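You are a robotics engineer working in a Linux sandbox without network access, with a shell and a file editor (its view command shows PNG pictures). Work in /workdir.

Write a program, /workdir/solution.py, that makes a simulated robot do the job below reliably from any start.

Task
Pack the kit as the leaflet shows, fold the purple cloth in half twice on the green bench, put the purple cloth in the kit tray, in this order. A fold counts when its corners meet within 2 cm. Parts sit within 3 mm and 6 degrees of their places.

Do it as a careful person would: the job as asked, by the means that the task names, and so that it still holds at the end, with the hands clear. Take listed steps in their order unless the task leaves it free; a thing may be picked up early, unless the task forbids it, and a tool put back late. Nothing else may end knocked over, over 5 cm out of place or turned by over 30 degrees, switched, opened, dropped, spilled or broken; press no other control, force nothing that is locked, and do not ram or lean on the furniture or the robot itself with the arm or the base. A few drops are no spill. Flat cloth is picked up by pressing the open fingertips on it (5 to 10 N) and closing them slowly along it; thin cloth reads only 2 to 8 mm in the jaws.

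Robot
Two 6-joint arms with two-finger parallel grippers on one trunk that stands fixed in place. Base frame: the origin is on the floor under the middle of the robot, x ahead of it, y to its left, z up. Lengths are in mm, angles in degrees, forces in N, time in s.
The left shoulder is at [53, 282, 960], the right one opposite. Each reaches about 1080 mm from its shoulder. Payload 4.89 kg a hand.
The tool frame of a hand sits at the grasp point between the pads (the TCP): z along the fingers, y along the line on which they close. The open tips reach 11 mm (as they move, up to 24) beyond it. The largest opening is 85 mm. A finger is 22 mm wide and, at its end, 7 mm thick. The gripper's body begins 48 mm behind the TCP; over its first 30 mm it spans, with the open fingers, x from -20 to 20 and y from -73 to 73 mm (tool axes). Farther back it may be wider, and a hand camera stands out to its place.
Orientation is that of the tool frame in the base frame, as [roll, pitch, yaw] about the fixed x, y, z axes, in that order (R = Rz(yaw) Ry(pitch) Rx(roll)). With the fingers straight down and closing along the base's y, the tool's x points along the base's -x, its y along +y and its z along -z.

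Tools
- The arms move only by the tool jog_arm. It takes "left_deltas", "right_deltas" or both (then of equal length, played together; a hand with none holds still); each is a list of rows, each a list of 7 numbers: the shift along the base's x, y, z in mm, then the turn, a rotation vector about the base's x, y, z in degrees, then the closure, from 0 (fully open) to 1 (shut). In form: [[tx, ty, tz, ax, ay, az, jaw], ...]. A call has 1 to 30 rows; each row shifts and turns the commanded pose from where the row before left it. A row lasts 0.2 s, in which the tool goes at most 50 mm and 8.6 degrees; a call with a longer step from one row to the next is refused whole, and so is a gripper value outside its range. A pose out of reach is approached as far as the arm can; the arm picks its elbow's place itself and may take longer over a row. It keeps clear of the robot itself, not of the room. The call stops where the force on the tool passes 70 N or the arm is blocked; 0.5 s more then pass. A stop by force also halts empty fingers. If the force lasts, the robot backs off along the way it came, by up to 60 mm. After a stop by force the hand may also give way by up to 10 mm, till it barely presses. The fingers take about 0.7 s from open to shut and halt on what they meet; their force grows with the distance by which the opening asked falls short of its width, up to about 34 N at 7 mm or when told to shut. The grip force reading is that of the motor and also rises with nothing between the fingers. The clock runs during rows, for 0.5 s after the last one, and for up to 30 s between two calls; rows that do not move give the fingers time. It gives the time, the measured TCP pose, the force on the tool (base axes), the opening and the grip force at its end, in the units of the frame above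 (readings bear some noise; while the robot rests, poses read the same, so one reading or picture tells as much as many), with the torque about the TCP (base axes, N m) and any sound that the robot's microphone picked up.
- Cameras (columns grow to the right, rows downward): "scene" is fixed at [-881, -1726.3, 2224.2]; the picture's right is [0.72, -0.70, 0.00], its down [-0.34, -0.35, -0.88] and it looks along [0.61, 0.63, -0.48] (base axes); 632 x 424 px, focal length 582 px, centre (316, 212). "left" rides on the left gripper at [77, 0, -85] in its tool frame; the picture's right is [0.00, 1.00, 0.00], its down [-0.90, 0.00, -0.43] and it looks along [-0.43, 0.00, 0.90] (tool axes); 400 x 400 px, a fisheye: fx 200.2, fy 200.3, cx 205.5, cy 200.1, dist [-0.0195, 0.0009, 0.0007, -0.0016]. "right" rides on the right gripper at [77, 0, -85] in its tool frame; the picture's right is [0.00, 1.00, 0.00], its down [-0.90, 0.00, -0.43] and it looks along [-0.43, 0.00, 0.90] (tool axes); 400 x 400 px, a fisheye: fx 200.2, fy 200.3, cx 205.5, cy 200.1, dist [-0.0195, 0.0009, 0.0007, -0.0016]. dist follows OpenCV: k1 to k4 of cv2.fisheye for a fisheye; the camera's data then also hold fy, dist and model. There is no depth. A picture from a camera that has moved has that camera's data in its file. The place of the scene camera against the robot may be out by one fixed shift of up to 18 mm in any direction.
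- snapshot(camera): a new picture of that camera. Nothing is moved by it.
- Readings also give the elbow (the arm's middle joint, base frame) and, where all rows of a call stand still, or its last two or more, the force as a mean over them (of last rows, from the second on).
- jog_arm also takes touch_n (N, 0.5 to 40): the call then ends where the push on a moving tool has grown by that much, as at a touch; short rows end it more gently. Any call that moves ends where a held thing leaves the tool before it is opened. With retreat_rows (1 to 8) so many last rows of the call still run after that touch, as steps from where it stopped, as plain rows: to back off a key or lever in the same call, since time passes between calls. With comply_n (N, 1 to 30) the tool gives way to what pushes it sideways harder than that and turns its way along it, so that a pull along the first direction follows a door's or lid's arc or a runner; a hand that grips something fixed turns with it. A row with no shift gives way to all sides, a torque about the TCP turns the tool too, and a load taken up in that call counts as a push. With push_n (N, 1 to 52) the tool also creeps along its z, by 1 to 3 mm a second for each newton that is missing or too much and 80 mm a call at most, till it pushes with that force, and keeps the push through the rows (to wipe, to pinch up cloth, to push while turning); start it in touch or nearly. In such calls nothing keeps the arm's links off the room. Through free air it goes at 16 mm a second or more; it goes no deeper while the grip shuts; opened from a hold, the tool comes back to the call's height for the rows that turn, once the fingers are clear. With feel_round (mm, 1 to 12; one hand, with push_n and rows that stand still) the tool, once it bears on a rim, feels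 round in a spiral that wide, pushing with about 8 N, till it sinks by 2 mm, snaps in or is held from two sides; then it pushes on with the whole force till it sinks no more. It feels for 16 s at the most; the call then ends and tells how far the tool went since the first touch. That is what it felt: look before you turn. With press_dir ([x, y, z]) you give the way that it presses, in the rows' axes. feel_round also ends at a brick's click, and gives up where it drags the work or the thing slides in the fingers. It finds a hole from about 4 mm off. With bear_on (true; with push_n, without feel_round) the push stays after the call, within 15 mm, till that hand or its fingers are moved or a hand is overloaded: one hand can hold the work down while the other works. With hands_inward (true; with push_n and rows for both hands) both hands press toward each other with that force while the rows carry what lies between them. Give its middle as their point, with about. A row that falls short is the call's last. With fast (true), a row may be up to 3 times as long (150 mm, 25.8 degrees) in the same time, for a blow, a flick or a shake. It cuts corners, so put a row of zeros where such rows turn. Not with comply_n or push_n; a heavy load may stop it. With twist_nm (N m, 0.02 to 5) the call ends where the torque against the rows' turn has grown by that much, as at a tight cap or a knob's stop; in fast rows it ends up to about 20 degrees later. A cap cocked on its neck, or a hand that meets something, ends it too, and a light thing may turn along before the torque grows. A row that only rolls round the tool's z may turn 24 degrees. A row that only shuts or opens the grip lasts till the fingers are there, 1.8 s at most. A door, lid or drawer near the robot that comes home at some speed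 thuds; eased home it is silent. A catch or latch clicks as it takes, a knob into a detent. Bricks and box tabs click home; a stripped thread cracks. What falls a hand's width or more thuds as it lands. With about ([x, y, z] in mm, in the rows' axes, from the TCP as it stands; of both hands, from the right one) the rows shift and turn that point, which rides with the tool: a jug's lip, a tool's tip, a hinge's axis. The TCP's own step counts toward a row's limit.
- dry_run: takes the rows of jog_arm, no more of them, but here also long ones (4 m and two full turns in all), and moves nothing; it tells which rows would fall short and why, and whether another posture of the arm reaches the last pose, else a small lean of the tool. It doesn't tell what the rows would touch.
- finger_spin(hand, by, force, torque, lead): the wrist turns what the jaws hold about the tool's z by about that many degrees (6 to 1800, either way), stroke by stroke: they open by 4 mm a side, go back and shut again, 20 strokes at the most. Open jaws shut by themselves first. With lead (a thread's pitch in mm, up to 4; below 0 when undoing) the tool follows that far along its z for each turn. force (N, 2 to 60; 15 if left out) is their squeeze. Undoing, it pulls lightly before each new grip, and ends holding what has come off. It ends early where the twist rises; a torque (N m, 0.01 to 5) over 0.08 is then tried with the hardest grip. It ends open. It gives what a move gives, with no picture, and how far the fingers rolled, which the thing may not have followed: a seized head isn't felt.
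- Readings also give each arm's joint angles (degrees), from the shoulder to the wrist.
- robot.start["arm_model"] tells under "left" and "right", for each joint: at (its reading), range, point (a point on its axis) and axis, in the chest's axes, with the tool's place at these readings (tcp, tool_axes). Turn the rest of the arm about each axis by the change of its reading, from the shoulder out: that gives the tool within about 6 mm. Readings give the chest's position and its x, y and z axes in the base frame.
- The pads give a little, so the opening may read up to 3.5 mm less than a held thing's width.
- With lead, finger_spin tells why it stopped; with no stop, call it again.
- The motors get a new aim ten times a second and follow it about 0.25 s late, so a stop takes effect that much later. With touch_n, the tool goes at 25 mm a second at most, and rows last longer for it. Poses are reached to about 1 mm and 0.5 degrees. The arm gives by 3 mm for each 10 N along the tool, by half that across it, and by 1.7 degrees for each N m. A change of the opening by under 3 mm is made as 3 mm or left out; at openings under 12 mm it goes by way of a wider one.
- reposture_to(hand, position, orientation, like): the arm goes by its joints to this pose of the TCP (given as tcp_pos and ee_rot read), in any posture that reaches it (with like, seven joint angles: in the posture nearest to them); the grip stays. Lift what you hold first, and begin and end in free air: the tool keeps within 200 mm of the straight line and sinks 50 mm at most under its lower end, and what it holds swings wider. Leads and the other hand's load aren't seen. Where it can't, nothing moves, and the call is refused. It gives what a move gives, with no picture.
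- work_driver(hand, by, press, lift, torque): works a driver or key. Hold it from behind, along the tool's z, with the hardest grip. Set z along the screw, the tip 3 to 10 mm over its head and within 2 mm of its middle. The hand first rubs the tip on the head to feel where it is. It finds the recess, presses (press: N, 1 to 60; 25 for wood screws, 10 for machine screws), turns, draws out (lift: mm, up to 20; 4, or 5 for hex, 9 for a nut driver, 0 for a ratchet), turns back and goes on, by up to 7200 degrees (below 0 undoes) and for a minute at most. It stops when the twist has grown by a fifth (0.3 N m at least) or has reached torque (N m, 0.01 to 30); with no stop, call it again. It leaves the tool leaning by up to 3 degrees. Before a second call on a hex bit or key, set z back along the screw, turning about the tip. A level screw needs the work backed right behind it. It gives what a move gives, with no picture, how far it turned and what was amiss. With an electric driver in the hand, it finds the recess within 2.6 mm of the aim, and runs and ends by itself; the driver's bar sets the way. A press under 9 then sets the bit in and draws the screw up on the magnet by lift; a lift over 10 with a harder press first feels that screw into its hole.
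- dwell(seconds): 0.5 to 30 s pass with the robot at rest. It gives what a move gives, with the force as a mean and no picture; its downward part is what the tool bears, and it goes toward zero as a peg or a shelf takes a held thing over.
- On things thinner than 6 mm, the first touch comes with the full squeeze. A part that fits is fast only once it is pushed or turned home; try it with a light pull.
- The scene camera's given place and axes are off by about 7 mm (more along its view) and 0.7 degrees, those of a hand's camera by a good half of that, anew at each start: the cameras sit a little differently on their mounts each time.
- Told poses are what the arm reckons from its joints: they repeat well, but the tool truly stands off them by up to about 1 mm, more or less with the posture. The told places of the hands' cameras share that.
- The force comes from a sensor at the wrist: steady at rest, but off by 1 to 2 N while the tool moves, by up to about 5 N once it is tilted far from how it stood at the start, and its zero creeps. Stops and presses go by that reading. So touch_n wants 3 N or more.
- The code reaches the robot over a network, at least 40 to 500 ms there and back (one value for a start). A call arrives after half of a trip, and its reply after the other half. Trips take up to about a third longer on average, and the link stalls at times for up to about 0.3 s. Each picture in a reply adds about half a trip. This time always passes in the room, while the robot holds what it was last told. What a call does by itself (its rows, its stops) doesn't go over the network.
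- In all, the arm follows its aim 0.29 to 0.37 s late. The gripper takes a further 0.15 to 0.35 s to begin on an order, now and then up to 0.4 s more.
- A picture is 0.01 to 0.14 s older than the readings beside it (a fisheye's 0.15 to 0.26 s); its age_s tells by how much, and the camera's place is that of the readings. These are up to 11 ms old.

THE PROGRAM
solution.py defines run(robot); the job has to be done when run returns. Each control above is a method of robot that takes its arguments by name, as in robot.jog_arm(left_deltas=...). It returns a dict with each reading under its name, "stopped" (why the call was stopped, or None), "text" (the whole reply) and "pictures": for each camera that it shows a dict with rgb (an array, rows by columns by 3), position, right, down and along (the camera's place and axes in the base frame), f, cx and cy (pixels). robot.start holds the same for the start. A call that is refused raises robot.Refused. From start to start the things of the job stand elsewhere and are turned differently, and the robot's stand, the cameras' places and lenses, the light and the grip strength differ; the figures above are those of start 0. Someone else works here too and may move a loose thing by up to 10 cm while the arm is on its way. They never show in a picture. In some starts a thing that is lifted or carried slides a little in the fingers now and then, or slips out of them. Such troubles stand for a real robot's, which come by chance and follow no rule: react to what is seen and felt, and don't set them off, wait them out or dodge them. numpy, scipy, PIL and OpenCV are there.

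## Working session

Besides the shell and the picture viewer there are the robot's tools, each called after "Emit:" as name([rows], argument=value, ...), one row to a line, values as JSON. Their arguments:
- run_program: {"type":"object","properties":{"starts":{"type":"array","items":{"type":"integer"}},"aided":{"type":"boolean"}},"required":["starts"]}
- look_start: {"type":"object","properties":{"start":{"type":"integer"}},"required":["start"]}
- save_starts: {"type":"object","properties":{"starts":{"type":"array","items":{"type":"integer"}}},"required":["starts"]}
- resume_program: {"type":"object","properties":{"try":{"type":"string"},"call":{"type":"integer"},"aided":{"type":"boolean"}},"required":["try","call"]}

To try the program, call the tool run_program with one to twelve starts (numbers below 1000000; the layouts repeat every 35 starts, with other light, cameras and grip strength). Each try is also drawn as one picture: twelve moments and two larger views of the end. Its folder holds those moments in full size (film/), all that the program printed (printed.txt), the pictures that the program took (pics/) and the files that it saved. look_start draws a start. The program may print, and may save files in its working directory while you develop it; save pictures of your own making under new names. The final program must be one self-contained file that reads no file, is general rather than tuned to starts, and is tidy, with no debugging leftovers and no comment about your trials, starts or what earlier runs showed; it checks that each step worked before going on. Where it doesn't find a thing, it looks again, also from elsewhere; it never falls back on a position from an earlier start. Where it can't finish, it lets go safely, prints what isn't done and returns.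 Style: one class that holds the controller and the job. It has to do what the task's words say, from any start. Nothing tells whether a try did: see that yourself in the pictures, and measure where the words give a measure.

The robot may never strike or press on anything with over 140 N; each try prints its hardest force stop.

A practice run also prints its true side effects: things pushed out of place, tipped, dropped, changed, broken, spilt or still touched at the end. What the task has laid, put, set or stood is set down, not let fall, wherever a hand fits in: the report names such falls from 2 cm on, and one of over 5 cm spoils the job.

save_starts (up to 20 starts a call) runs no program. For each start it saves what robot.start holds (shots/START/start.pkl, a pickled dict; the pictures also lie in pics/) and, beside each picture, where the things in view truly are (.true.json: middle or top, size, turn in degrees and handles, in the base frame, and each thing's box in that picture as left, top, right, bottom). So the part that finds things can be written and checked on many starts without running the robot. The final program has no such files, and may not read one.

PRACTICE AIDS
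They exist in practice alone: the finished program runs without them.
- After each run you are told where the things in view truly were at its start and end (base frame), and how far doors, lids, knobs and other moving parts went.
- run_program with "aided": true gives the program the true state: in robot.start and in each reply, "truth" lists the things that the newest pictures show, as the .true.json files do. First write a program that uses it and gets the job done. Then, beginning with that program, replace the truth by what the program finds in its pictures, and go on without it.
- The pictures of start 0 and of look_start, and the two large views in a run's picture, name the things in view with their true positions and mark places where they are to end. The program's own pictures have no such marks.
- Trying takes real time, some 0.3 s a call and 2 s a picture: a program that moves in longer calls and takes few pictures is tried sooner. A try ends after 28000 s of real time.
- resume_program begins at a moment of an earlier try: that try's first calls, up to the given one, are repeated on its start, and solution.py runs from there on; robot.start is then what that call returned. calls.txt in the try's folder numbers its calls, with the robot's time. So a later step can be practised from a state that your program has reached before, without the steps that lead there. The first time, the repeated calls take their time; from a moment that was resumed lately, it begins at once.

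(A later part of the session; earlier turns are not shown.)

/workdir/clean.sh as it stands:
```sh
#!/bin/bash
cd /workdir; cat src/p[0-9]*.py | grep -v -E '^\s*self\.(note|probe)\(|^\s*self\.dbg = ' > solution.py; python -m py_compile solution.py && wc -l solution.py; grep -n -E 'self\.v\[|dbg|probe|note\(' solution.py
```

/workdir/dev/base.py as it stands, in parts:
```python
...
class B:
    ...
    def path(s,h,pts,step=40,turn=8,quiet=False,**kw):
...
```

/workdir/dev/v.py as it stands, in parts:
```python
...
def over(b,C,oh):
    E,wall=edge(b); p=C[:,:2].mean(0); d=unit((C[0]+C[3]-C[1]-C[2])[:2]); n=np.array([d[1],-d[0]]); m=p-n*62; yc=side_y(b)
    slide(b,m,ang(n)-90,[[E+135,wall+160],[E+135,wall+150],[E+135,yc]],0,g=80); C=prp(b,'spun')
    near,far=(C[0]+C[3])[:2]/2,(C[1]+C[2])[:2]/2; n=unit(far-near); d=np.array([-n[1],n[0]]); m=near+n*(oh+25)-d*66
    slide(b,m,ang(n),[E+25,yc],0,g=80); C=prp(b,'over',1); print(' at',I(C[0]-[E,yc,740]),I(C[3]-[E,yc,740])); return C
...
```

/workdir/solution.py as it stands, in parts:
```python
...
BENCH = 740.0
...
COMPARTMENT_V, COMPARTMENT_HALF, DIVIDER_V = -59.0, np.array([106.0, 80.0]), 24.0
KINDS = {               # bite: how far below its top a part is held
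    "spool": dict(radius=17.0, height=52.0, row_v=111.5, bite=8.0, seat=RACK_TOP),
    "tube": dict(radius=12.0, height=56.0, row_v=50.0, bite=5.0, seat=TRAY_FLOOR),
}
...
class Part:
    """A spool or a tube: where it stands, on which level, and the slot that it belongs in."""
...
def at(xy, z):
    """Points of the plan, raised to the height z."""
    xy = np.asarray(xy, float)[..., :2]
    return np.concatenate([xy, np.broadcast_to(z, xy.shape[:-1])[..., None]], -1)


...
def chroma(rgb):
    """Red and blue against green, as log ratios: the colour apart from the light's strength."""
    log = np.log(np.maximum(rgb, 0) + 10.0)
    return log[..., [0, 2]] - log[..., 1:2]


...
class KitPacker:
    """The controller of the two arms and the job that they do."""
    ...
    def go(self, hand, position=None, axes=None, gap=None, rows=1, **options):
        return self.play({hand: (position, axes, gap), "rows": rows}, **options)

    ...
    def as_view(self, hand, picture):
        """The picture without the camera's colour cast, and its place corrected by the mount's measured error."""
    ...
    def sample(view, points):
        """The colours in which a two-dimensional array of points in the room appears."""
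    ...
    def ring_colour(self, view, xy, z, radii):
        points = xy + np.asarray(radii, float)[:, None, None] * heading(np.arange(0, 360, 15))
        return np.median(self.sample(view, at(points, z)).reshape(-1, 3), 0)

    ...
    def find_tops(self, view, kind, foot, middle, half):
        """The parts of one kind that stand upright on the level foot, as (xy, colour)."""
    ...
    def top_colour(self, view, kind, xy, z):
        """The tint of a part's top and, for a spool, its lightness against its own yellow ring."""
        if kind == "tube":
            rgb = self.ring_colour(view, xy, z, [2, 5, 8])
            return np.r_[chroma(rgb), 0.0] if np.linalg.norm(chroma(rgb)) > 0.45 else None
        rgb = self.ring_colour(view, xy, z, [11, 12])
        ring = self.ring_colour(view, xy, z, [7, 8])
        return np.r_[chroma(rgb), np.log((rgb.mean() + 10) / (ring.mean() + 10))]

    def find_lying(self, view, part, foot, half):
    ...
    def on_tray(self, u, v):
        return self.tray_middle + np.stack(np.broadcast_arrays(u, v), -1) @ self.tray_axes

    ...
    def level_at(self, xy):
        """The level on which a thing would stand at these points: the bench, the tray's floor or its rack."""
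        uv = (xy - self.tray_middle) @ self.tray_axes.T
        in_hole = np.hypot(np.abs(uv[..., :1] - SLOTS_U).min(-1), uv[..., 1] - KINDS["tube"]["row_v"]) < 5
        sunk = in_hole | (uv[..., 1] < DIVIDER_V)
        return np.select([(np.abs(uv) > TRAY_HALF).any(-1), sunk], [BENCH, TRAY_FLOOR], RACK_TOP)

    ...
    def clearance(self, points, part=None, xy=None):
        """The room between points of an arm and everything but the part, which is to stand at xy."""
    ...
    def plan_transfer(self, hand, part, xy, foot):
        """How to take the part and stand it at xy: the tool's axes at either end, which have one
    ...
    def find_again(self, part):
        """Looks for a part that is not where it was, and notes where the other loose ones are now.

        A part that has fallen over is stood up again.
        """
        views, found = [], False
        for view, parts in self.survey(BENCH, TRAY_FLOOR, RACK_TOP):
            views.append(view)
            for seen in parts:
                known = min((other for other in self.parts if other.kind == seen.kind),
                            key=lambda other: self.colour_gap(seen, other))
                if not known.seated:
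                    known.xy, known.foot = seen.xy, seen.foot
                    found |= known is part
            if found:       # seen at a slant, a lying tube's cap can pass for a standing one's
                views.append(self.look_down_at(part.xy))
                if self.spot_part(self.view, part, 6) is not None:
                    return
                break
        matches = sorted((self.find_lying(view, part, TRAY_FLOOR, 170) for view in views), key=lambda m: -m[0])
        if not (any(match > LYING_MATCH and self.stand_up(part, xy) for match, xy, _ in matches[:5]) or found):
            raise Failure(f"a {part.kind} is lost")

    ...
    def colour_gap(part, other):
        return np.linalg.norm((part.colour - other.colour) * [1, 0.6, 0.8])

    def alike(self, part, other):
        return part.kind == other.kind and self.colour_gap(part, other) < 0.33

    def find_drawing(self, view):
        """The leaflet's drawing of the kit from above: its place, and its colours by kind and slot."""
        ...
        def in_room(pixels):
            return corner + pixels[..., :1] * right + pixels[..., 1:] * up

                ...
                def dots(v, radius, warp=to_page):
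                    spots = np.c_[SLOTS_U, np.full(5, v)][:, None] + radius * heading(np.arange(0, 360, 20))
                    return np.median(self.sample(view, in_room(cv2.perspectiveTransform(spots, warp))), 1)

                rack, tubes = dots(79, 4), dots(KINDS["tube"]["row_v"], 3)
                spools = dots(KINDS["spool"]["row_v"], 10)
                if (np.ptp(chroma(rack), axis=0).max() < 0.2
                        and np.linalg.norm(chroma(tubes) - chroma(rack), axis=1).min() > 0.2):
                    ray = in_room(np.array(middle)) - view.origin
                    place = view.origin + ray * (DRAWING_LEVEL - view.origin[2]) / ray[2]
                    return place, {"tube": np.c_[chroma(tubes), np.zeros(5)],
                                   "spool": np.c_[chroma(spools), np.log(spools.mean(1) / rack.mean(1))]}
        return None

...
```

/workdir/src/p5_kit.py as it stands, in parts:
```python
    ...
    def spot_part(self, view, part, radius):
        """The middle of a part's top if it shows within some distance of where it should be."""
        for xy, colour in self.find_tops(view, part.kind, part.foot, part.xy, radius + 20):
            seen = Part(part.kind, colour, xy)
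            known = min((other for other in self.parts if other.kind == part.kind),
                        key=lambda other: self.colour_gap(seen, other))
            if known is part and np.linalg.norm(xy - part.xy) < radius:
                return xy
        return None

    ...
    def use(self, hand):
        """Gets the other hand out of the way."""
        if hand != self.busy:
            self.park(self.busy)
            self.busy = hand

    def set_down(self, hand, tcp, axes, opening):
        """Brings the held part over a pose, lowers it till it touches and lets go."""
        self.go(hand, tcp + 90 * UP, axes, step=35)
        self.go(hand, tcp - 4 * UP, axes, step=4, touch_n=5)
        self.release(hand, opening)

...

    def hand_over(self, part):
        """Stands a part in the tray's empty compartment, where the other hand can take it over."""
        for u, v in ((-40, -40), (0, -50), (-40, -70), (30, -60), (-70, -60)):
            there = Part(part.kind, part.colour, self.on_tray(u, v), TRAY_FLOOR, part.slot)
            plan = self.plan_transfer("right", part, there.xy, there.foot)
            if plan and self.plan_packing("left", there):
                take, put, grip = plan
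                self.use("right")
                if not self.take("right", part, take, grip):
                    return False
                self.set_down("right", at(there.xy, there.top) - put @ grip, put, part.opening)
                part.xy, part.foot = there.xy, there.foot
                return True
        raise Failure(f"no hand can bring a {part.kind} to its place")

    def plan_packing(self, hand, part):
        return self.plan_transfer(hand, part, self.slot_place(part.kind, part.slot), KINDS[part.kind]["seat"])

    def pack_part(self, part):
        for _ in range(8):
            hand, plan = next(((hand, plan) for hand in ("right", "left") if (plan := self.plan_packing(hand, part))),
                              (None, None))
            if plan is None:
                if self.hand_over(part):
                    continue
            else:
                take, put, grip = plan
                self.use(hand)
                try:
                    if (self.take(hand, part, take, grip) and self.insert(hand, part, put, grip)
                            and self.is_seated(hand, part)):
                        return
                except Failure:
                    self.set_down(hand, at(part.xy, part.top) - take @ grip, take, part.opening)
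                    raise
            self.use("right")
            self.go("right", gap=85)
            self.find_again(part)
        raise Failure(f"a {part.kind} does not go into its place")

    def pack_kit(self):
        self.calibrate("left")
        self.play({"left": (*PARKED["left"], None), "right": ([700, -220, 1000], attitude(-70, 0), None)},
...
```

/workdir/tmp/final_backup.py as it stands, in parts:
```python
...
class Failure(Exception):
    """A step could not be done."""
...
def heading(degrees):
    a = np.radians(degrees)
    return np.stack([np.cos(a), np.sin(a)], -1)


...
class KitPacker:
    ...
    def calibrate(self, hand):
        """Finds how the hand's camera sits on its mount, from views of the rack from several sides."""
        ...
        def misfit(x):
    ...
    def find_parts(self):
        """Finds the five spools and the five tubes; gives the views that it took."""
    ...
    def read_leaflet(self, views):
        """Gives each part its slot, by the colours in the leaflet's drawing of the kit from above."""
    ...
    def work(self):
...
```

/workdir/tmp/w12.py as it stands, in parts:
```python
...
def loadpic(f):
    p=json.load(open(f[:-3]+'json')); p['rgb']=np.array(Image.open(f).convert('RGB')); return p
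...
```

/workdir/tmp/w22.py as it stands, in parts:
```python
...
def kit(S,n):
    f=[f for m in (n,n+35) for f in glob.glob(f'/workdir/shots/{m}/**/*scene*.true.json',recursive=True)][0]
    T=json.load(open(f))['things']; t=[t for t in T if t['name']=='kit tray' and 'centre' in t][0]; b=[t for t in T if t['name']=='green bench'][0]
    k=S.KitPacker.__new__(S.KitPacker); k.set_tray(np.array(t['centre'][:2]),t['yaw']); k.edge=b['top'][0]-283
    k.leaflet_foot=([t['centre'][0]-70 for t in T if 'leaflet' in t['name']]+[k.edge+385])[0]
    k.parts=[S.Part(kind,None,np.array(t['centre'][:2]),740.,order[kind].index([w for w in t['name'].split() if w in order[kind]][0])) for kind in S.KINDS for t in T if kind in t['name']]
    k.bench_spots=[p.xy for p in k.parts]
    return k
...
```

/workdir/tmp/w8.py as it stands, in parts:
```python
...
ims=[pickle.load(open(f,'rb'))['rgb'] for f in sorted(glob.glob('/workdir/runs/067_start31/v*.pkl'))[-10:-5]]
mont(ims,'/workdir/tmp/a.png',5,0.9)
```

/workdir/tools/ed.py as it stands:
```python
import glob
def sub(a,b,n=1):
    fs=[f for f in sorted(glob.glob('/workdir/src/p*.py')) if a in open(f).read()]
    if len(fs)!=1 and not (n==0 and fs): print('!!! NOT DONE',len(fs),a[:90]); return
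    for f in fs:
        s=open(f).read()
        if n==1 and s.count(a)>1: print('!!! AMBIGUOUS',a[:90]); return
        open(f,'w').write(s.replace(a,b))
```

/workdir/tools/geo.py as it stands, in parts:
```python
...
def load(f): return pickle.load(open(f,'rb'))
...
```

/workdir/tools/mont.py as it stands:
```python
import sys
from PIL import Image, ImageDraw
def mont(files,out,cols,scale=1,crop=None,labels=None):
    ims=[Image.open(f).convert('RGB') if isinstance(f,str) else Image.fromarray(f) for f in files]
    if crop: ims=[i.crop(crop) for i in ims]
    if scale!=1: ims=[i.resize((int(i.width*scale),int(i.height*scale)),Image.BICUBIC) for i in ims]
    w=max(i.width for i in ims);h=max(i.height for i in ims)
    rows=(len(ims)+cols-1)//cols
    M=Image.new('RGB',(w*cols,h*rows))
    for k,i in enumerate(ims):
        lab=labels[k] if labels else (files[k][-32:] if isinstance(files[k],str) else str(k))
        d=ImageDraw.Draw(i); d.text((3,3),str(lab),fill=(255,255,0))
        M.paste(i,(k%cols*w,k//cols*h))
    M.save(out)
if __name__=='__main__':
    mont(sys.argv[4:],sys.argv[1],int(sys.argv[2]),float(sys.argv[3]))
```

```bash
cd /workdir; PYTHONPATH=tools python - <<'E'
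from ed import sub
sub("""                known = min((other for other in self.parts if other.kind == seen.kind),
                            key=lambda other: self.colour_gap(seen, other))
""","""                known = self.identify(seen)
""")
sub("""    def alike(self, part, other):
""","""    def identify(self, seen):
        \"\"\"The known part that a seen one is, by its colour; one that should be there has the benefit of the doubt.\"\"\"
        return min((part for part in self.parts if part.kind == seen.kind),
                   key=lambda part: self.colour_gap(seen, part) * (1 if np.linalg.norm(part.xy - seen.xy) < 15 else 1.6))

    def alike(self, part, other):
""")
sub("""            seen = Part(part.kind, colour, xy)
            known = min((other for other in self.parts if other.kind == part.kind),
                        key=lambda other: self.colour_gap(seen, other))
            if known is part and np.linalg.norm(xy - part.xy) < radius:
""","""            if self.identify(Part(part.kind, colour, xy)) is part and np.linalg.norm(xy - part.xy) < radius:
""")
sub("""        ring = self.ring_colour(view, xy, z, [7, 8])
        return np.r_[chroma(rgb), np.log((rgb.mean() + 10) / (ring.mean() + 10))]
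""","""        ring = self.ring_colour(view, xy, z, [7, 8]).mean()
        tint = chroma(np.maximum(rgb, 0.3 * ring))      # what is darker than that has no tint to speak of
        return np.r_[tint, np.log((rgb.mean() + 10) / (ring + 10))]
""")
s=open('src/p5_kit.py').read()
a=s.index("    def hand_over(self, part):"); b=s.index("    def plan_packing(")
s=s[:a]+'''    def shift(self, part, spots, next_hand=None):
        """Stands a loose part on the first of some spots that the right hand can bring it to, and from which
        next_hand, if one is named, can pack it. Tells whether it has done so."""
        for xy in spots:
            there = Part(part.kind, part.colour, xy, float(self.level_at(xy)), part.slot)
            plan = self.plan_transfer("right", part, there.xy, there.foot)
            if plan and (next_hand is None or self.plan_packing(next_hand, there)):
                take, put, grip = plan
                self.use("right")
                if not self.take("right", part, take, grip):
                    return False
                self.set_down("right", at(there.xy, there.top) - put @ grip, put, part.opening)
                part.xy, part.foot = there.xy, there.foot
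                return True
        return False

    def hand_over(self, part):
        """Stands a part in the tray's empty compartment, where the left hand can take it over."""
        return self.shift(part, self.on_tray([-40, 0, -40, 30, -70], [-40, -50, -70, -60, -60]), "left")

    def make_room(self, part):
        """Moves the loose neighbours that hem a part in to free spots."""
        for other in self.parts:
            if other is not part and not other.seated and np.linalg.norm(other.xy - part.xy) < 60:
                self.shift(other, [xy for xy in self.bench_spots + [self.on_tray(0, COMPARTMENT_V)]
                                   if self.clearance(at([xy], BENCH)) > 45])

'''+s[b:]
open('src/p5_kit.py','w').write(s)
sub("""            self.go("right", gap=85)
            self.find_again(part)
""","""            self.go("right", gap=85)
            was = part.xy
            self.find_again(part)
            if np.linalg.norm(part.xy - was) < 5:
                self.make_room(part)
""")
E
./clean.sh; awk 'length>120' solution.py
cat > tmp/w26.py <<'E'
import sys; sys.path[:0]=['/workdir','/workdir/tools','/workdir/tmp']
from w22 import *
from w12 import loadpic
from scipy.optimize import linear_sum_assignment
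def one(d):
    n=int(d.split('start')[-1])%35; res=[]
    for S in (O,N):
        k=kit(S,n); k.mount={'right':np.zeros(6)}; k.gains={}; truth=k.parts; cols={}; drawn=None
        for f in sorted(glob.glob(d+'/pics/*right.png'))[1:18]:
            p=loadpic(f); v=k.as_view('right',p)
            if abs(v.axes[2,2]+0.87)<0.02:
                drawn=k.find_drawing(v)
                if drawn: break
            elif v.origin[1]<-60 and v.origin[2]>985:
                for xy,c in k.find_tops(v,'spool',740.,v.origin[:2],280):
                    for t in truth:
                        if t.kind=='spool' and np.linalg.norm(t.xy-xy)<14: cols[t.slot]=c
        if drawn is None or len(cols)<5: res+=[np.nan]*3; continue
        dr,real=(c-c.mean(0) for c in (drawn[1]['spool'],np.array([cols[i] for i in range(5)])))
        L=real@dr.T/np.linalg.norm(real)/np.linalg.norm(dr); r,s=linear_sum_assignment(L,maximize=True)
        import itertools
        al=sorted(L[range(5),p].sum() for p in itertools.permutations(range(5)))
        res+=[L[r,s].sum(),float((s==np.arange(5)).all()),al[-1]-al[-2]]
    return res
if __name__=='__main__':
    R=np.array(Pool(2).map(one,sorted(glob.glob('/workdir/runs/07[2-5]_*')))); np.set_printoptions(precision=3,suppress=True,linewidth=200)
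    print(len(R),np.isnan(R[:,0]).sum()); print(np.nanpercentile(R,[0,10,50],axis=0))
E
time python tmp/w26.py
```

```text
1538 solution.py
                   key=lambda part: self.colour_gap(seen, part) * (1 if np.linalg.norm(part.xy - seen.xy) < 15 else 1.6))
44 3
[[0.731 1.    0.056 0.808 1.    0.102]
 [0.858 1.    0.107 0.858 1.    0.115]
 [0.928 1.    0.197 0.935 1.    0.191]]
real	0m28.635s
user	0m48.648s
sys	0m2.978s
```

```bash
cd /workdir; PYTHONPATH=tools python - <<'E'
from ed import sub
sub("""        return min((part for part in self.parts if part.kind == seen.kind),
                   key=lambda part: self.colour_gap(seen, part) * (1 if np.linalg.norm(part.xy - seen.xy) < 15 else 1.6))
""","""        def misfit(part):
            return self.colour_gap(seen, part) * (1 if np.linalg.norm(part.xy - seen.xy) < 15 else 1.6)

        return min((part for part in self.parts if part.kind == seen.kind), key=misfit)
""")
E
./clean.sh; cat > tmp/w27.py <<'E'
import sys,types; sys.path[:0]=['/workdir','/workdir/tools','/workdir/tmp']
from w22 import *
from w12 import loadpic
import itertools,pickle
def one(d):
    res=[]; keep=None
    for S in (O,N):
        fs=sorted(glob.glob(d+'/pics/*right.png'))[1:]
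        log=[]
        class K(S.KitPacker):
            def look_from(s,hand,place,axes):
                s.view=s.as_view(hand,loadpic(fs.pop(0))); return s.view
            def find_drawing(s,v):
                r=super().find_drawing(v)
                if abs(v.axes[2,2]+0.87)<0.02: log.append(r)
                return r
        k=K(types.SimpleNamespace(start={}))
        try:
            k.calibrate('right'); n0=len(fs); views=k.find_parts(); res.append(len(views))
            fs[:]=[f for f in fs[:8] if abs(json.load(open(f[:-3]+'json'))['along'][2]+0.87)<0.02]; res.append(len(fs))
            try: k.read_leaflet(views)
            except IndexError: pass
            dr=[r for r in log if r][0][1]; res.append(sum(r is None for r in log))
            for kind in S.KINDS:
                parts=sorted([p for p in k.parts if p.kind==kind],key=lambda p:p.slot)
                a,b=(c-c.mean(0) for c in (dr[kind],np.array([p.colour for p in parts])))
                L=b@a.T/np.linalg.norm(a)/np.linalg.norm(b); al=sorted(L[range(5),p].sum() for p in itertools.permutations(range(5)))
                res+=[al[-1],al[-1]-al[-2]]
                if kind=='spool': keep=(dr[kind],np.array([p.colour for p in parts]))
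        except Exception as e:
            print(d,S.__name__,repr(e)); res+=[np.nan]*((7 if S is O else 14)-len(res))
    return res,keep
if __name__=='__main__':
    ds=sorted(glob.glob('/workdir/runs/07[2-5]_*')); A=Pool(2).map(one,ds); pickle.dump((ds,A),open('/workdir/tmp/w27.pkl','wb'))
    R=np.array([a[0] for a in A]); np.set_printoptions(precision=3,suppress=True,linewidth=200)
    print(np.nanpercentile(R,[0,10,50,100],axis=0))
    for i in np.argsort(R[:,10])[:5]: print(ds[i],R[i]); print(np.c_[A[i][1]])
E
time python tmp/w27.py
```

```text
1540 solution.py
/workdir/runs/072_start87 oldsol IndexError('list index out of range')
/workdir/runs/072_start87 solution IndexError('list index out of range')
[[ 2.     0.     0.     0.813  0.063  0.972  0.087  2.     0.     0.     0.831  0.072  0.972  0.087]
 [ 2.     1.     0.     0.869  0.144  0.982  0.1    2.     1.     0.     0.871  0.142  0.982  0.1  ]
 [ 3.     1.     0.     0.929  0.217  0.993  0.122  3.     1.     0.     0.93   0.213  0.993  0.122]
 [11.     2.     0.     0.984  0.284  0.999  0.152 11.     2.     0.     0.983  0.274  0.999  0.152]]
/workdir/runs/074_start206 [4.    2.    0.    0.827 0.063 0.993 0.109 4.    2.    0.    0.831 0.072 0.993 0.109]
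[[ 0.058 -0.161 -0.399  0.044 -0.003 -1.076]
 [ 0.419 -0.207 -0.52   1.003  0.019 -0.51 ]
 [-0.218 -0.194 -0.557 -0.824 -0.022 -0.424]
 [ 0.199  0.111 -0.528  0.327  0.669 -0.583]
 [ 0.036 -0.215 -0.349 -0.04  -0.029  0.304]]
/workdir/runs/074_start205 [6.    1.    0.    0.861 0.161 0.998 0.098 6.    1.    0.    0.843 0.142 0.998 0.098]
[[ 0.087 -0.279 -0.43   0.081 -0.059 -1.102]
 [ 0.429 -0.224 -0.518  0.863 -0.218 -0.535]
 [-0.182 -0.221 -0.454 -0.47  -0.171 -0.353]
 [ 0.203  0.116 -0.5    0.35   0.531 -0.48 ]
 [ 0.064 -0.24  -0.273 -0.007 -0.111  0.244]]
/workdir/runs/075_start214 [2.    1.    0.    0.868 0.082 0.992 0.135 2.    1.    0.    0.864 0.076 0.992 0.135]
[[ 0.092 -0.279 -0.382  0.109 -0.178 -0.962]
 [ 0.436 -0.199 -0.52   0.631 -0.476 -0.423]
 [-0.251 -0.188 -0.395 -0.418 -0.158 -0.308]
 [ 0.211  0.198 -0.448  0.352  0.407 -0.434]
 [ 0.023 -0.117  0.102 -0.02  -0.034  0.271]]
/workdir/runs/075_start216 [2.    2.    0.    0.813 0.179 0.972 0.102 2.    2.    0.    0.868 0.146 0.972 0.102]
[[ 0.149 -0.262 -0.671  0.05   0.    -1.379]
 [ 0.473 -0.228 -0.662  0.984 -0.002 -0.561]
 [-0.174 -0.255 -0.696 -0.622 -0.203 -0.485]
 [ 0.26   0.04  -0.725  0.353  0.674 -0.451]
 [ 0.076 -0.186 -0.168  0.016 -0.074  0.272]]
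/workdir/runs/073_start86 [5.    1.    0.    0.857 0.063 0.995 0.122 5.    1.    0.    0.871 0.079 0.995 0.122]
[[ 0.052 -0.203 -0.46   0.075 -0.066 -1.068]
 [ 0.369 -0.241 -0.524  0.752 -0.256 -0.58 ]
 [-0.13  -0.233 -0.506 -0.417 -0.183 -0.348]
 [ 0.182  0.02  -0.522  0.387  0.759 -0.434]
 [ 0.026 -0.176 -0.25  -0.023 -0.047  0.27 ]]
real	1m51.067s
user	3m16.916s
sys	0m9.386s
```

```bash
cd /workdir; python -m py_compile solution.py && wc -l solution.py; cat > tmp/w28.py <<'E'
import sys,types,inspect,textwrap; sys.path[:0]=['/workdir','/workdir/tools','/workdir/tmp']
from w22 import *
from w12 import loadpic
import itertools,pickle
src=textwrap.dedent(inspect.getsource(N.KitPacker.find_drawing)).replace('''                ray = in_room(np.array(middle))''','''                self.prof=np.array([dots(KINDS["spool"]["row_v"], r) for r in range(0,22)]); self.rack=rack
                g=np.stack(np.meshgrid(np.arange(-112,112.,.5),np.arange(145,20.,-.5)),-1); self.img=self.sample(view, in_room(cv2.perspectiveTransform(g,to_page)))
                ray = in_room(np.array(middle))''')
ns=dict(vars(N)); exec(src,ns); N.KitPacker.find_drawing=ns['find_drawing']
ds,A=pickle.load(open('/workdir/tmp/w27.pkl','rb')); out=[]
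for d,a in zip(ds,A):
    if a[1] is None: continue
    k=kit(N,int(d.split('start')[-1])%35); k.mount={'right':np.zeros(6)}; k.gains={}
    fs=sorted(glob.glob(d+'/pics/*right.png'))[1:22]; k.as_view('right',loadpic(fs[0]))
    for f in fs:
        if abs(json.load(open(f[:-3]+'json'))['along'][2]+0.87)<0.02 and k.find_drawing(k.as_view('right',loadpic(f))):
            out.append((d,k.prof,k.rack,k.img,a[1][1])); break
np.set_printoptions(precision=3,suppress=True,linewidth=200); print(len(out))
def score(fn):
    r=[]
    for d,prof,rack,img,real in out:
        sp=fn(prof); dr=np.c_[N.chroma(sp),np.log(sp.mean(1)/rack.mean(1))]
        a,b=(c-c.mean(0) for c in (dr,real)); L=b@a.T/np.linalg.norm(a)/np.linalg.norm(b)
        al=sorted(L[range(5),p].sum() for p in itertools.permutations(range(5)) if p!=(0,1,2,3,4))
        r.append((np.trace(L),np.trace(L)-al[-1],dr[4,2]-dr[0,2]))
    return np.percentile(r,[0,10,50],axis=0).T.ravel()
for r in range(6,18): print(r,score(lambda p:p[r]))
for a,b in ((8,16),(10,15),(11,15),(10,14),(0,16)): print(a,b,score(lambda p:p[a:b].mean(0)))
from mont import mont
sel=[o for o in out if o[0][-3:] in('206','205','214','216','t86','212')]
mont([np.clip(o[3]*1.5,0,255).astype(np.uint8) for o in sel],'/workdir/tmp/a.png',3,1,labels=[o[0][-12:] for o in sel])
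E
python tmp/w28.py
```

```text
1540 solution.py
43
6 [-0.01   0.919  0.949 -0.933  0.188  0.244  0.264  0.469  0.639]
7 [-0.063  0.926  0.946 -0.972  0.181  0.246  0.302  0.506  0.691]
8 [-0.097  0.911  0.949 -1.004  0.178  0.23   0.261  0.359  0.662]
9 [-0.081  0.894  0.944 -1.     0.168  0.218  0.134  0.282  0.531]
10 [-0.079  0.86   0.93  -0.996  0.113  0.197  0.08   0.176  0.413]
11 [-0.048  0.833  0.895 -0.967  0.104  0.162  0.038  0.112  0.296]
12 [-0.058  0.787  0.853 -0.96   0.059  0.126 -0.056  0.097  0.215]
13 [-0.054  0.746  0.841 -0.926  0.022  0.092 -0.084  0.037  0.177]
14 [-0.02   0.744  0.838 -0.867  0.016  0.092 -0.069  0.082  0.219]
15 [-0.054  0.751  0.836 -0.868 -0.004  0.107  0.101  0.119  0.222]
16 [-0.196  0.728  0.813 -0.951 -0.01   0.089  0.097  0.108  0.184]
17 [-0.179  0.665  0.758 -0.926 -0.075  0.031 -0.028  0.092  0.146]
8 16 [-0.064  0.846  0.905 -0.96   0.116  0.17   0.122  0.18   0.344]
10 15 [-0.053  0.812  0.879 -0.948  0.083  0.145  0.023  0.143  0.27 ]
11 15 [-0.045  0.796  0.867 -0.934  0.066  0.123  0.007  0.103  0.225]
10 14 [-0.06   0.825  0.888 -0.965  0.094  0.159  0.011  0.138  0.261]
0 16 [-0.007  0.914  0.939 -0.94   0.162  0.218  0.191  0.263  0.358]
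```

View /workdir/tmp/a.png

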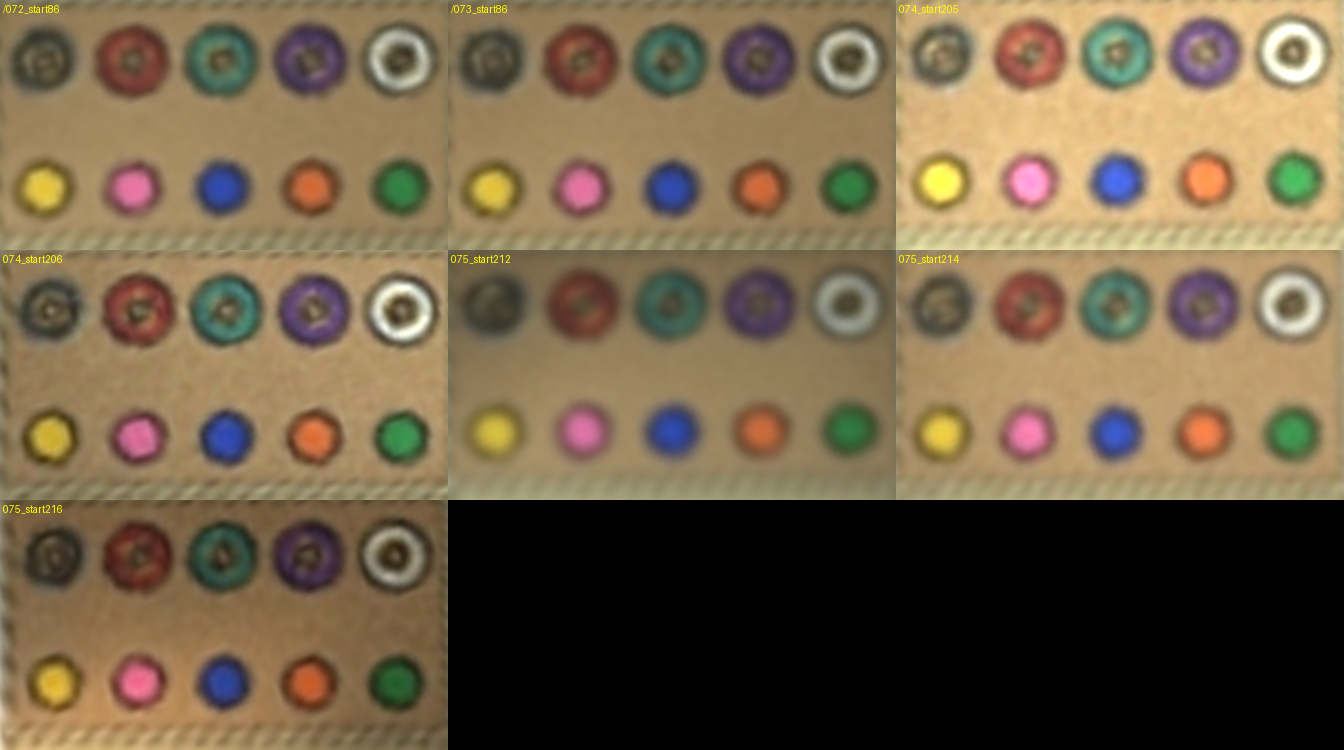

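```bash
cd /workdir; cat >> tmp/w28.py <<'E'
import cv2
def sc(v,s,r):
    res=[]
    for d,prof,rack,img,real in out:
        pts=np.c_[N.SLOTS_U*s,np.full(5,v)][:,None]+r*N.heading(np.arange(0,360,20))
        sp=np.median(cv2.remap(img,((pts[...,0]+112)*2).astype(np.float32),((145-pts[...,1])*2).astype(np.float32),cv2.INTER_LINEAR),1)
        dr=np.c_[N.chroma(sp),np.log(sp.mean(1)/rack.mean(1))]
        a,b=(c-c.mean(0) for c in (dr,real)); L=b@a.T/np.linalg.norm(a)/np.linalg.norm(b)
        al=sorted(L[range(5),p].sum() for p in itertools.permutations(range(5)) if p!=(0,1,2,3,4))
        res.append((np.trace(L),np.trace(L)-al[-1],dr[4,2]-dr[0,2]))
    return np.array(res)
R=sc(111.5,1,8); bad=R[:,0].argmin(); print(out[bad][0],out[bad][4]); print(np.c_[A[ds.index(out[bad][0])][1]],A[ds.index(out[bad][0])][0])
print('--')
for v in (111.5,113,114.5,116):
  for s in (1,1.04):
    for r in (7.5,8.5,9.5): print(v,s,r,np.percentile(np.delete(sc(v,s,r),bad,0),[0,10,50],axis=0).T.ravel())
mont([np.clip(out[bad][3]*1.5,0,255).astype(np.uint8)],'/workdir/tmp/b.png',1,1,labels=['x'])
E
python tmp/w28.py | tail -n +19
```

```text
/workdir/runs/073_start31 [[ 0.123 -0.227 -0.874]
 [-0.046 -0.003  0.286]
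 [ 0.794 -0.347 -0.414]
 [ 0.284  0.503 -0.35 ]
 [-0.37  -0.158 -0.25 ]]
[[ 0.09  -0.215 -0.422  0.123 -0.227 -0.874]
 [ 0.4   -0.216 -0.453 -0.046 -0.003  0.286]
 [-0.218 -0.165 -0.388  0.794 -0.347 -0.414]
 [ 0.188  0.06  -0.413  0.284  0.503 -0.35 ]
 [ 0.032 -0.146 -0.127 -0.37  -0.158 -0.25 ]] [5, 0, 0, np.float32(0.9141532), np.float32(0.22969359), np.float64(0.9917286745521311), np.float64(0.1232393210658872), 5, 0, 0, np.float32(0.91780424), np.float32(0.22583783), np.float64(0.9917286745521311), np.float64(0.1232393210658872)]
--
111.5 1 7.5 [0.899 0.928 0.951 0.124 0.191 0.239 0.274 0.441 0.673]
111.5 1 8.5 [0.871 0.912 0.951 0.116 0.179 0.226 0.197 0.316 0.581]
111.5 1 9.5 [0.836 0.871 0.944 0.081 0.163 0.208 0.06  0.211 0.492]
111.5 1.04 7.5 [0.868 0.914 0.948 0.099 0.182 0.233 0.31  0.473 0.635]
111.5 1.04 8.5 [0.853 0.895 0.937 0.108 0.169 0.225 0.276 0.471 0.731]
111.5 1.04 9.5 [0.849 0.898 0.933 0.114 0.145 0.219 0.252 0.386 0.633]
113 1 7.5 [0.903 0.928 0.951 0.139 0.191 0.233 0.364 0.614 0.71 ]
113 1 8.5 [0.893 0.922 0.951 0.13  0.195 0.235 0.363 0.524 0.75 ]
113 1 9.5 [0.857 0.905 0.95  0.116 0.183 0.231 0.179 0.371 0.622]
113 1.04 7.5 [0.891 0.922 0.952 0.125 0.183 0.247 0.231 0.36  0.53 ]
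113 1.04 8.5 [0.874 0.932 0.953 0.115 0.194 0.248 0.357 0.561 0.723]
113 1.04 9.5 [0.874 0.914 0.949 0.122 0.174 0.229 0.358 0.543 0.781]
114.5 1 7.5 [0.909 0.927 0.95  0.131 0.196 0.242 0.285 0.511 0.691]
114.5 1 8.5 [0.892 0.93  0.951 0.146 0.197 0.239 0.458 0.636 0.782]
114.5 1 9.5 [0.881 0.924 0.955 0.129 0.187 0.23  0.379 0.519 0.765]
114.5 1.04 7.5 [0.874 0.91  0.947 0.101 0.185 0.243 0.162 0.236 0.452]
114.5 1.04 8.5 [0.901 0.932 0.961 0.152 0.184 0.25  0.416 0.489 0.639]
114.5 1.04 9.5 [0.892 0.937 0.958 0.152 0.202 0.247 0.397 0.685 0.815]
116 1 7.5 [0.89  0.917 0.956 0.13  0.184 0.249 0.261 0.414 0.6  ]
116 1 8.5 [0.907 0.936 0.959 0.162 0.193 0.247 0.54  0.642 0.73 ]
116 1 9.5 [0.891 0.932 0.955 0.139 0.194 0.241 0.463 0.598 0.825]
116 1.04 7.5 [0.835 0.874 0.94  0.073 0.134 0.227 0.046 0.138 0.417]
116 1.04 8.5 [0.905 0.942 0.96  0.172 0.208 0.245 0.36  0.421 0.614]
116 1.04 9.5 [0.901 0.942 0.962 0.206 0.215 0.252 0.549 0.697 0.797]
```

```bash
cd /workdir; PYTHONPATH=tools python - <<'E'
from ed import sub
sub("""                spools = dots(KINDS["spool"]["row_v"], 10)
""","""                spools = dots(KINDS["spool"]["row_v"] + 3.5, 8.5)       # their tops are drawn in perspective
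""")
sub("if min(agreement) > 0.85:","if min(agreement) > 0.8:")
E
./clean.sh; awk 'length>120' solution.py; python tmp/w27.py | head -7; cat src/dbg.py | head -60; cat src/x3.py | head -60
```

```text
1540 solution.py
/workdir/runs/072_start87 oldsol IndexError('list index out of range')
/workdir/runs/072_start87 solution IndexError('list index out of range')
[[ 2.     0.     0.     0.813  0.063  0.972  0.087  2.     0.     0.     0.856  0.081  0.972  0.087]
 [ 2.     1.     0.     0.869  0.144  0.982  0.1    2.     1.     0.     0.925  0.189  0.982  0.1  ]
 [ 3.     1.     0.     0.929  0.217  0.993  0.122  3.     1.     0.     0.955  0.241  0.993  0.122]
 [11.     2.     0.     0.984  0.284  0.999  0.152 11.     2.     0.     0.98   0.303  0.999  0.152]]
/workdir/runs/075_start222 [3.    1.    0.    0.873 0.129 0.981 0.118 3.    1.    0.    0.856 0.081 0.981 0.118]


import pickle, traceback
class Spy:
    def __init__(s, robot): s.r = robot; s.start = robot.start; s.Refused = robot.Refused; s.truth = {}; s.n = 0; s.calls = 0; s.take(robot.start)
    def take(s, r):
        for t in r.get('truth') or []:
            s.truth[t['name'] + ('^' if 'top' in t else '')] = t
    def __getattr__(s, k):
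        f = getattr(s.r, k)
        def g(**kw):
            r = f(**kw); s.take(r); s.last = r; s.calls += 1
            if r.get('stopped') and ('left the tool' not in r['stopped'] or 'right hand' in r['stopped']) and 'as much as was asked' not in r['stopped'] and 'it sank' not in r['stopped']: print(f' #{s.calls} STOP', r['stopped'][11:60], end=' ')
            if any('reach' in x for x in r): print(f'#{s.calls} REACH', end=' ')
            if k == 'jog_arm':
                for x in r:
                    if 'sound' in x or 'heard' in x or 'microph' in x: print(f'   #{s.calls}', x, str(r[x])[:80])
            return r
        return g
class Dev(KitPacker):
    def look(s, hand):
        v = super().look(hand); r = s.robot; r.n += 1
        import sys
        fr = sys._getframe(1); fr = fr.f_back if fr.f_code.co_name == 'look_from' else fr
        d = dict(v.lens); d.update(cam=hand, tag=fr.f_code.co_name, truth=r.last.get('truth'), mount=s.mount[hand], call=r.calls,
                                   read={k: x for k, x in s.reading.items() if k not in ('pictures', 'truth', 'text', 'arm_model')})
        pickle.dump(d, open(f'v{r.n:03d}_{hand}_{d["tag"]}.pkl', 'wb'))
        return v
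    def note(s, tag, hand, v):
        if v is None or np.abs(v).max() > 2.5:
            print(f' #{s.robot.calls}', tag, I(v), *([s.dbg] if tag == 'down' else []), end=' ')
    def calibrate(s, hand):
        super().calibrate(hand); t = s.robot.truth.get('kit tray')
    def pack_part(s, part):
        print(f'{part.kind[0]}{part.slot}', end=''); super().pack_part(part)
    def find_again(s, part):
        print('AGAIN', s.robot.n, end=' '); super().find_again(part); print(part.xy.round(), end=' ')
def run(robot):
    d = Dev(Spy(robot))
    try: d.work()
    except Exception: print(traceback.format_exc()[-700:])
def I(v): return None if v is None else np.round(v).astype(int).tolist()
def spread(C): return int(round(np.linalg.norm(C[:, None] - C, axis=-1).max()))
class Dev2(Dev):
    def C(s):
        t = s.robot.truth.get('purple cloth'); return None if t is None else np.array(t['own_corners'])
    def stow_cloth(s):
        super().stow_cloth(); s.prc('f3')
    def prc(s, tag):
        C = s.C()
        if C is not None: M = C - C.mean(0); print('\n ', tag, spread(C), 'x', I(M[:, 0]), 'y', I(M[:, 1]), 'z', I(C[:, 2] - 741), end=' ')
    def find_edge(s, y):
        super().find_edge(y); t = s.robot.truth.get('green bench^'); print('edge', t and round(s.edge - t['top'][0] + 283, 1), end=' ')
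    def plan_first_fold(s):
        r = super().plan_first_fold(); print('plan', round(r[0][1] - s.tray_wall()), round(r[0][0] - s.edge), r[1:], end=' '); return r
    def lay_out(s, *a):
        c = super().lay_out(*a); C = s.C(); print('flat', C is not None and I((c - C[:, :2]).mean(0)), end=' '); return c
    def halves_match(s, spots, corners, ahead):
        if SAVE: s.look('left'); s.look('right')
        return super().halves_match(spots, corners, ahead)
class H(X):
    def pack_part(s, part):
        s.count = getattr(s, 'count', 0) + 1
        if s.count in s.v.get('ho', (2, 8)):
            try: print('HO', s.hand_over(part), end=' ')
            except Failure as e: print('HO fail', end=' ')
        super().pack_part(part)
    def use(s, hand):
        if hand != s.busy: print('use', hand, end=' ')
        super().use(hand)
def run(robot):
    d = H(Spy(robot)); d.v = variant()
    try: LOG['v'] = d.v; d.work()
    except Exception: print(traceback.format_exc()[-400:])
```

```bash
cd /workdir; cp solution.py tmp/final_backup.py; sed -e 's/np.linalg.norm(other.xy - part.xy) < 60/np.linalg.norm(other.xy - part.xy) < 85/' tmp/final_backup.py > solution.py; cat >> solution.py <<'E'
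class T(KitPacker):
    n = 0
    def shift(s, part, spots, next_hand=None):
        was = part.xy.round(); r = super().shift(part, spots, next_hand); print('shift', part.kind, part.slot, len(spots), was, r, part.xy.round(), part.foot); return r
    def find_again(s, part):
        print('again', part.kind, part.slot); super().find_again(part)
    def pack_part(s, part):
        s.n += 1
        if s.n in (1, 3): s.make_room(part)
        if s.n == 4: s.hand_over(part)
        super().pack_part(part)
    def fold_cloth(s): raise Failure('test ends')
def run(robot): T(robot).work()
E
```

```text
(no output)
```

Emit:
run_program(starts=[216,221,38], aided=true)

```text
start 216: the program ran to its end; ended at 525 s after 327 calls; force stops 0; side effects: none; picture: runs/077_start216/film.png
truly, at the start (base frame, mm): kit tray middle [830.0, 59.0, 769.0], turned -89.0 degrees; short black spool middle [931.0, -146.0, 766.0], turned 156.0 degrees; short red spool middle [837.0, -202.0, 766.0], turned 90.0 degrees; short teal spool middle [833.0, -123.0, 766.0], turned -69.0 degrees; short purple spool middle [706.0, -272.0, 766.0], turned 120.0 degrees; short white spool middle [929.0, -294.0, 766.0], turned -123.0 degrees; yellow bead tube middle [694.0, -192.0, 768.0], turned 175.0 degrees; pink bead tube middle [945.0, -220.0, 768.0], turned -1.0 degrees; blue bead tube middle [753.0, -367.0, 768.0], turned 132.0 degrees; orange bead tube middle [704.0, -147.0, 768.0], turned 87.0 degrees; green bead tube middle [764.0, -269.0, 768.0], turned -136.0 degrees; purple cloth middle [851.0, 364.0, 741.0], its own corners [[701.0, 489.0, 741.0], [724.0, 231.0, 741.0], [986.0, 245.0, 741.0], [966.0, 504.0, 741.0]], 100% lying open; green bench top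 [925.0, 260.0, 740.0], turned -90.0 degrees; kit tray top [771.0, 58.0, 745.0], turned -89.0 degrees
truly, at the end (base frame, mm): kit tray middle [828.0, 62.0, 769.0], turned -89.0 degrees; short black spool middle [938.0, 148.0, 790.0], turned 135.0 degrees; short red spool middle [939.0, 106.0, 790.0], turned 45.0 degrees; short teal spool middle [940.0, 64.0, 790.0], turned -58.0 degrees; short purple spool middle [940.0, 22.0, 790.0], turned 160.0 degrees; short white spool middle [941.0, -20.0, 790.0], turned -108.0 degrees; yellow bead tube middle [877.0, 148.0, 773.0], turned 147.0 degrees; pink bead tube middle [878.0, 106.0, 773.0], turned -8.0 degrees; blue bead tube middle [879.0, 64.0, 773.0], turned 126.0 degrees; orange bead tube middle [878.0, 22.0, 773.0], turned 81.0 degrees; green bead tube middle [880.0, -20.0, 773.0], turned -141.0 degrees; purple cloth middle [851.0, 364.0, 741.0], its own corners [[701.0, 489.0, 741.0], [724.0, 231.0, 741.0], [986.0, 245.0, 741.0], [966.0, 504.0, 741.0]], 100% lying open; green bench top [925.0, 260.0, 740.0], turned -90.0 degrees; kit tray top [769.0, 61.0, 745.0], turned -89.0 degrees
shift tube 1 1 [ 944. -220.] True [770.  58.] 745.0
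shift spool 3 5 [ 705. -272.] True [787. 100.] 745.0
Not done: folding the cloth, putting the cloth in the tray (test ends).

start 221: the program ran to its end; ended at 601 s after 413 calls; force stops 0; side effects: none; picture: runs/077_start221/film.png
truly, at the start (base frame, mm): kit tray middle [838.0, 61.0, 769.0], turned -87.0 degrees; short black spool middle [778.0, -203.0, 766.0], turned -164.0 degrees; short red spool middle [791.0, -266.0, 766.0], turned -4.0 degrees; short teal spool middle [949.0, -198.0, 766.0], turned 108.0 degrees; short purple spool middle [712.0, -352.0, 766.0], turned 175.0 degrees; short white spool middle [720.0, -154.0, 766.0], turned -90.0 degrees; yellow bead tube middle [911.0, -271.0, 768.0], turned 3.0 degrees; pink bead tube middle [839.0, -313.0, 768.0], turned 7.0 degrees; blue bead tube middle [793.0, -130.0, 768.0], turned -155.0 degrees; orange bead tube middle [654.0, -172.0, 768.0], turned -102.0 degrees; green bead tube middle [918.0, -139.0, 768.0], turned -140.0 degrees; purple cloth middle [866.0, 339.0, 741.0], its own corners [[721.0, 471.0, 741.0], [732.0, 211.0, 741.0], [996.0, 217.0, 741.0], [986.0, 475.0, 741.0]], 100% lying open; green bench top [925.0, 260.0, 740.0], turned -90.0 degrees; kit tray top [779.0, 58.0, 745.0], turned -87.0 degrees
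truly, at the end (base frame, mm): kit tray middle [838.0, 65.0, 769.0], turned -88.0 degrees; short black spool middle [947.0, 153.0, 790.0], turned 145.0 degrees; short red spool middle [948.0, 111.0, 790.0], turned 16.0 degrees; short teal spool middle [950.0, 69.0, 790.0], turned 112.0 degrees; short purple spool middle [951.0, 27.0, 790.0], turned -178.0 degrees; short white spool middle [953.0, -15.0, 790.0], turned -27.0 degrees; yellow bead tube middle [885.0, 151.0, 773.0], turned 26.0 degrees; pink bead tube middle [886.0, 109.0, 773.0], turned 7.0 degrees; blue bead tube middle [888.0, 67.0, 773.0], turned -141.0 degrees; orange bead tube middle [889.0, 25.0, 773.0], turned -102.0 degrees; green bead tube middle [891.0, -17.0, 773.0], turned -109.0 degrees; purple cloth middle [866.0, 339.0, 741.0], its own corners [[721.0, 471.0, 741.0], [732.0, 211.0, 741.0], [996.0, 217.0, 741.0], [986.0, 475.0, 741.0]], 100% lying open; green bench top [925.0, 260.0, 740.0], turned -90.0 degrees; kit tray top [779.0, 63.0, 745.0], turned -88.0 degrees
shift spool 1 1 [ 791. -267.] True [780.  59.] 745.0
shift spool 4 1 [ 720. -154.] True [ 791. -267.] 740.0
shift tube 2 1 [ 793. -132.] True [ 720. -154.] 740.0
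shift tube 0 3 [ 910. -269.] True [ 778. -204.] 740.0
shift tube 4 3 [ 918. -139.] True [ 910. -269.] 740.0
shift spool 3 5 [ 711. -352.] True [796. 100.] 745.0
Not done: folding the cloth, putting the cloth in the tray (test ends).

start 38: the program ran to its end; ended at 534 s after 390 calls; force stops 0; side effects: none; picture: runs/077_start38/film.png
truly, at the start (base frame, mm): kit tray middle [780.0, 107.0, 769.0], turned -92.0 degrees; short black spool middle [815.0, -190.0, 766.0], turned 113.0 degrees; short red spool middle [784.0, -66.0, 766.0], turned 127.0 degrees; short teal spool middle [698.0, -227.0, 766.0], turned -17.0 degrees; short purple spool middle [847.0, -83.0, 766.0], turned 129.0 degrees; short white spool middle [766.0, -130.0, 766.0], turned -72.0 degrees; yellow bead tube middle [904.0, -166.0, 768.0], turned 63.0 degrees; pink bead tube middle [843.0, -263.0, 768.0], turned -50.0 degrees; blue bead tube middle [669.0, -52.0, 768.0], turned 122.0 degrees; orange bead tube middle [636.0, -245.0, 768.0], turned -24.0 degrees; green bead tube middle [847.0, -136.0, 768.0], turned 96.0 degrees; purple cloth middle [833.0, 392.0, 741.0], its own corners [[661.0, 483.0, 741.0], [736.0, 234.0, 741.0], [990.0, 305.0, 741.0], [916.0, 553.0, 741.0]], 100% lying open; green bench top [875.0, 310.0, 740.0], turned -90.0 degrees; kit tray top [721.0, 109.0, 745.0], turned -92.0 degrees
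truly, at the end (base frame, mm): kit tray middle [780.0, 111.0, 769.0], turned -92.0 degrees; short black spool middle [895.0, 190.0, 790.0], turned 72.0 degrees; short red spool middle [894.0, 149.0, 790.0], turned 132.0 degrees; short teal spool middle [892.0, 107.0, 790.0], turned -3.0 degrees; short purple spool middle [890.0, 65.0, 790.0], turned 104.0 degrees; short white spool middle [888.0, 23.0, 790.0], turned -32.0 degrees; yellow bead tube middle [834.0, 193.0, 773.0], turned 48.0 degrees; pink bead tube middle [832.0, 151.0, 773.0], turned -66.0 degrees; blue bead tube middle [830.0, 109.0, 773.0], turned 116.0 degrees; orange bead tube middle [828.0, 67.0, 773.0], turned -4.0 degrees; green bead tube middle [827.0, 25.0, 773.0], turned 86.0 degrees; purple cloth middle [833.0, 392.0, 741.0], its own corners [[661.0, 483.0, 741.0], [736.0, 234.0, 741.0], [990.0, 305.0, 741.0], [916.0, 553.0, 741.0]], 100% lying open; green bench top [875.0, 310.0, 740.0], turned -90.0 degrees; kit tray top [721.0, 113.0, 745.0], turned -92.0 degrees
shift spool 4 1 [ 766. -130.] True [722. 109.] 745.0
shift tube 1 1 [ 842. -262.] True [ 766. -130.] 740.0
shift tube 4 1 [ 846. -135.] True [ 842. -262.] 740.0
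shift tube 3 2 [ 637. -245.] True [784. -66.] 740.0
shift spool 3 5 [847. -83.] True [741. 150.] 745.0
Not done: folding the cloth, putting the cloth in the tray (test ends).
```

```bash
cd /workdir; ./clean.sh; cmp solution.py tmp/final_backup.py; cp solution.py keep/solution_078.py; rm -rf keep/src_078; cp -r src keep/src_078; tail -3 solution.py
```

```text
1540 solution.py

def run(robot):
    KitPacker(robot).work()
```

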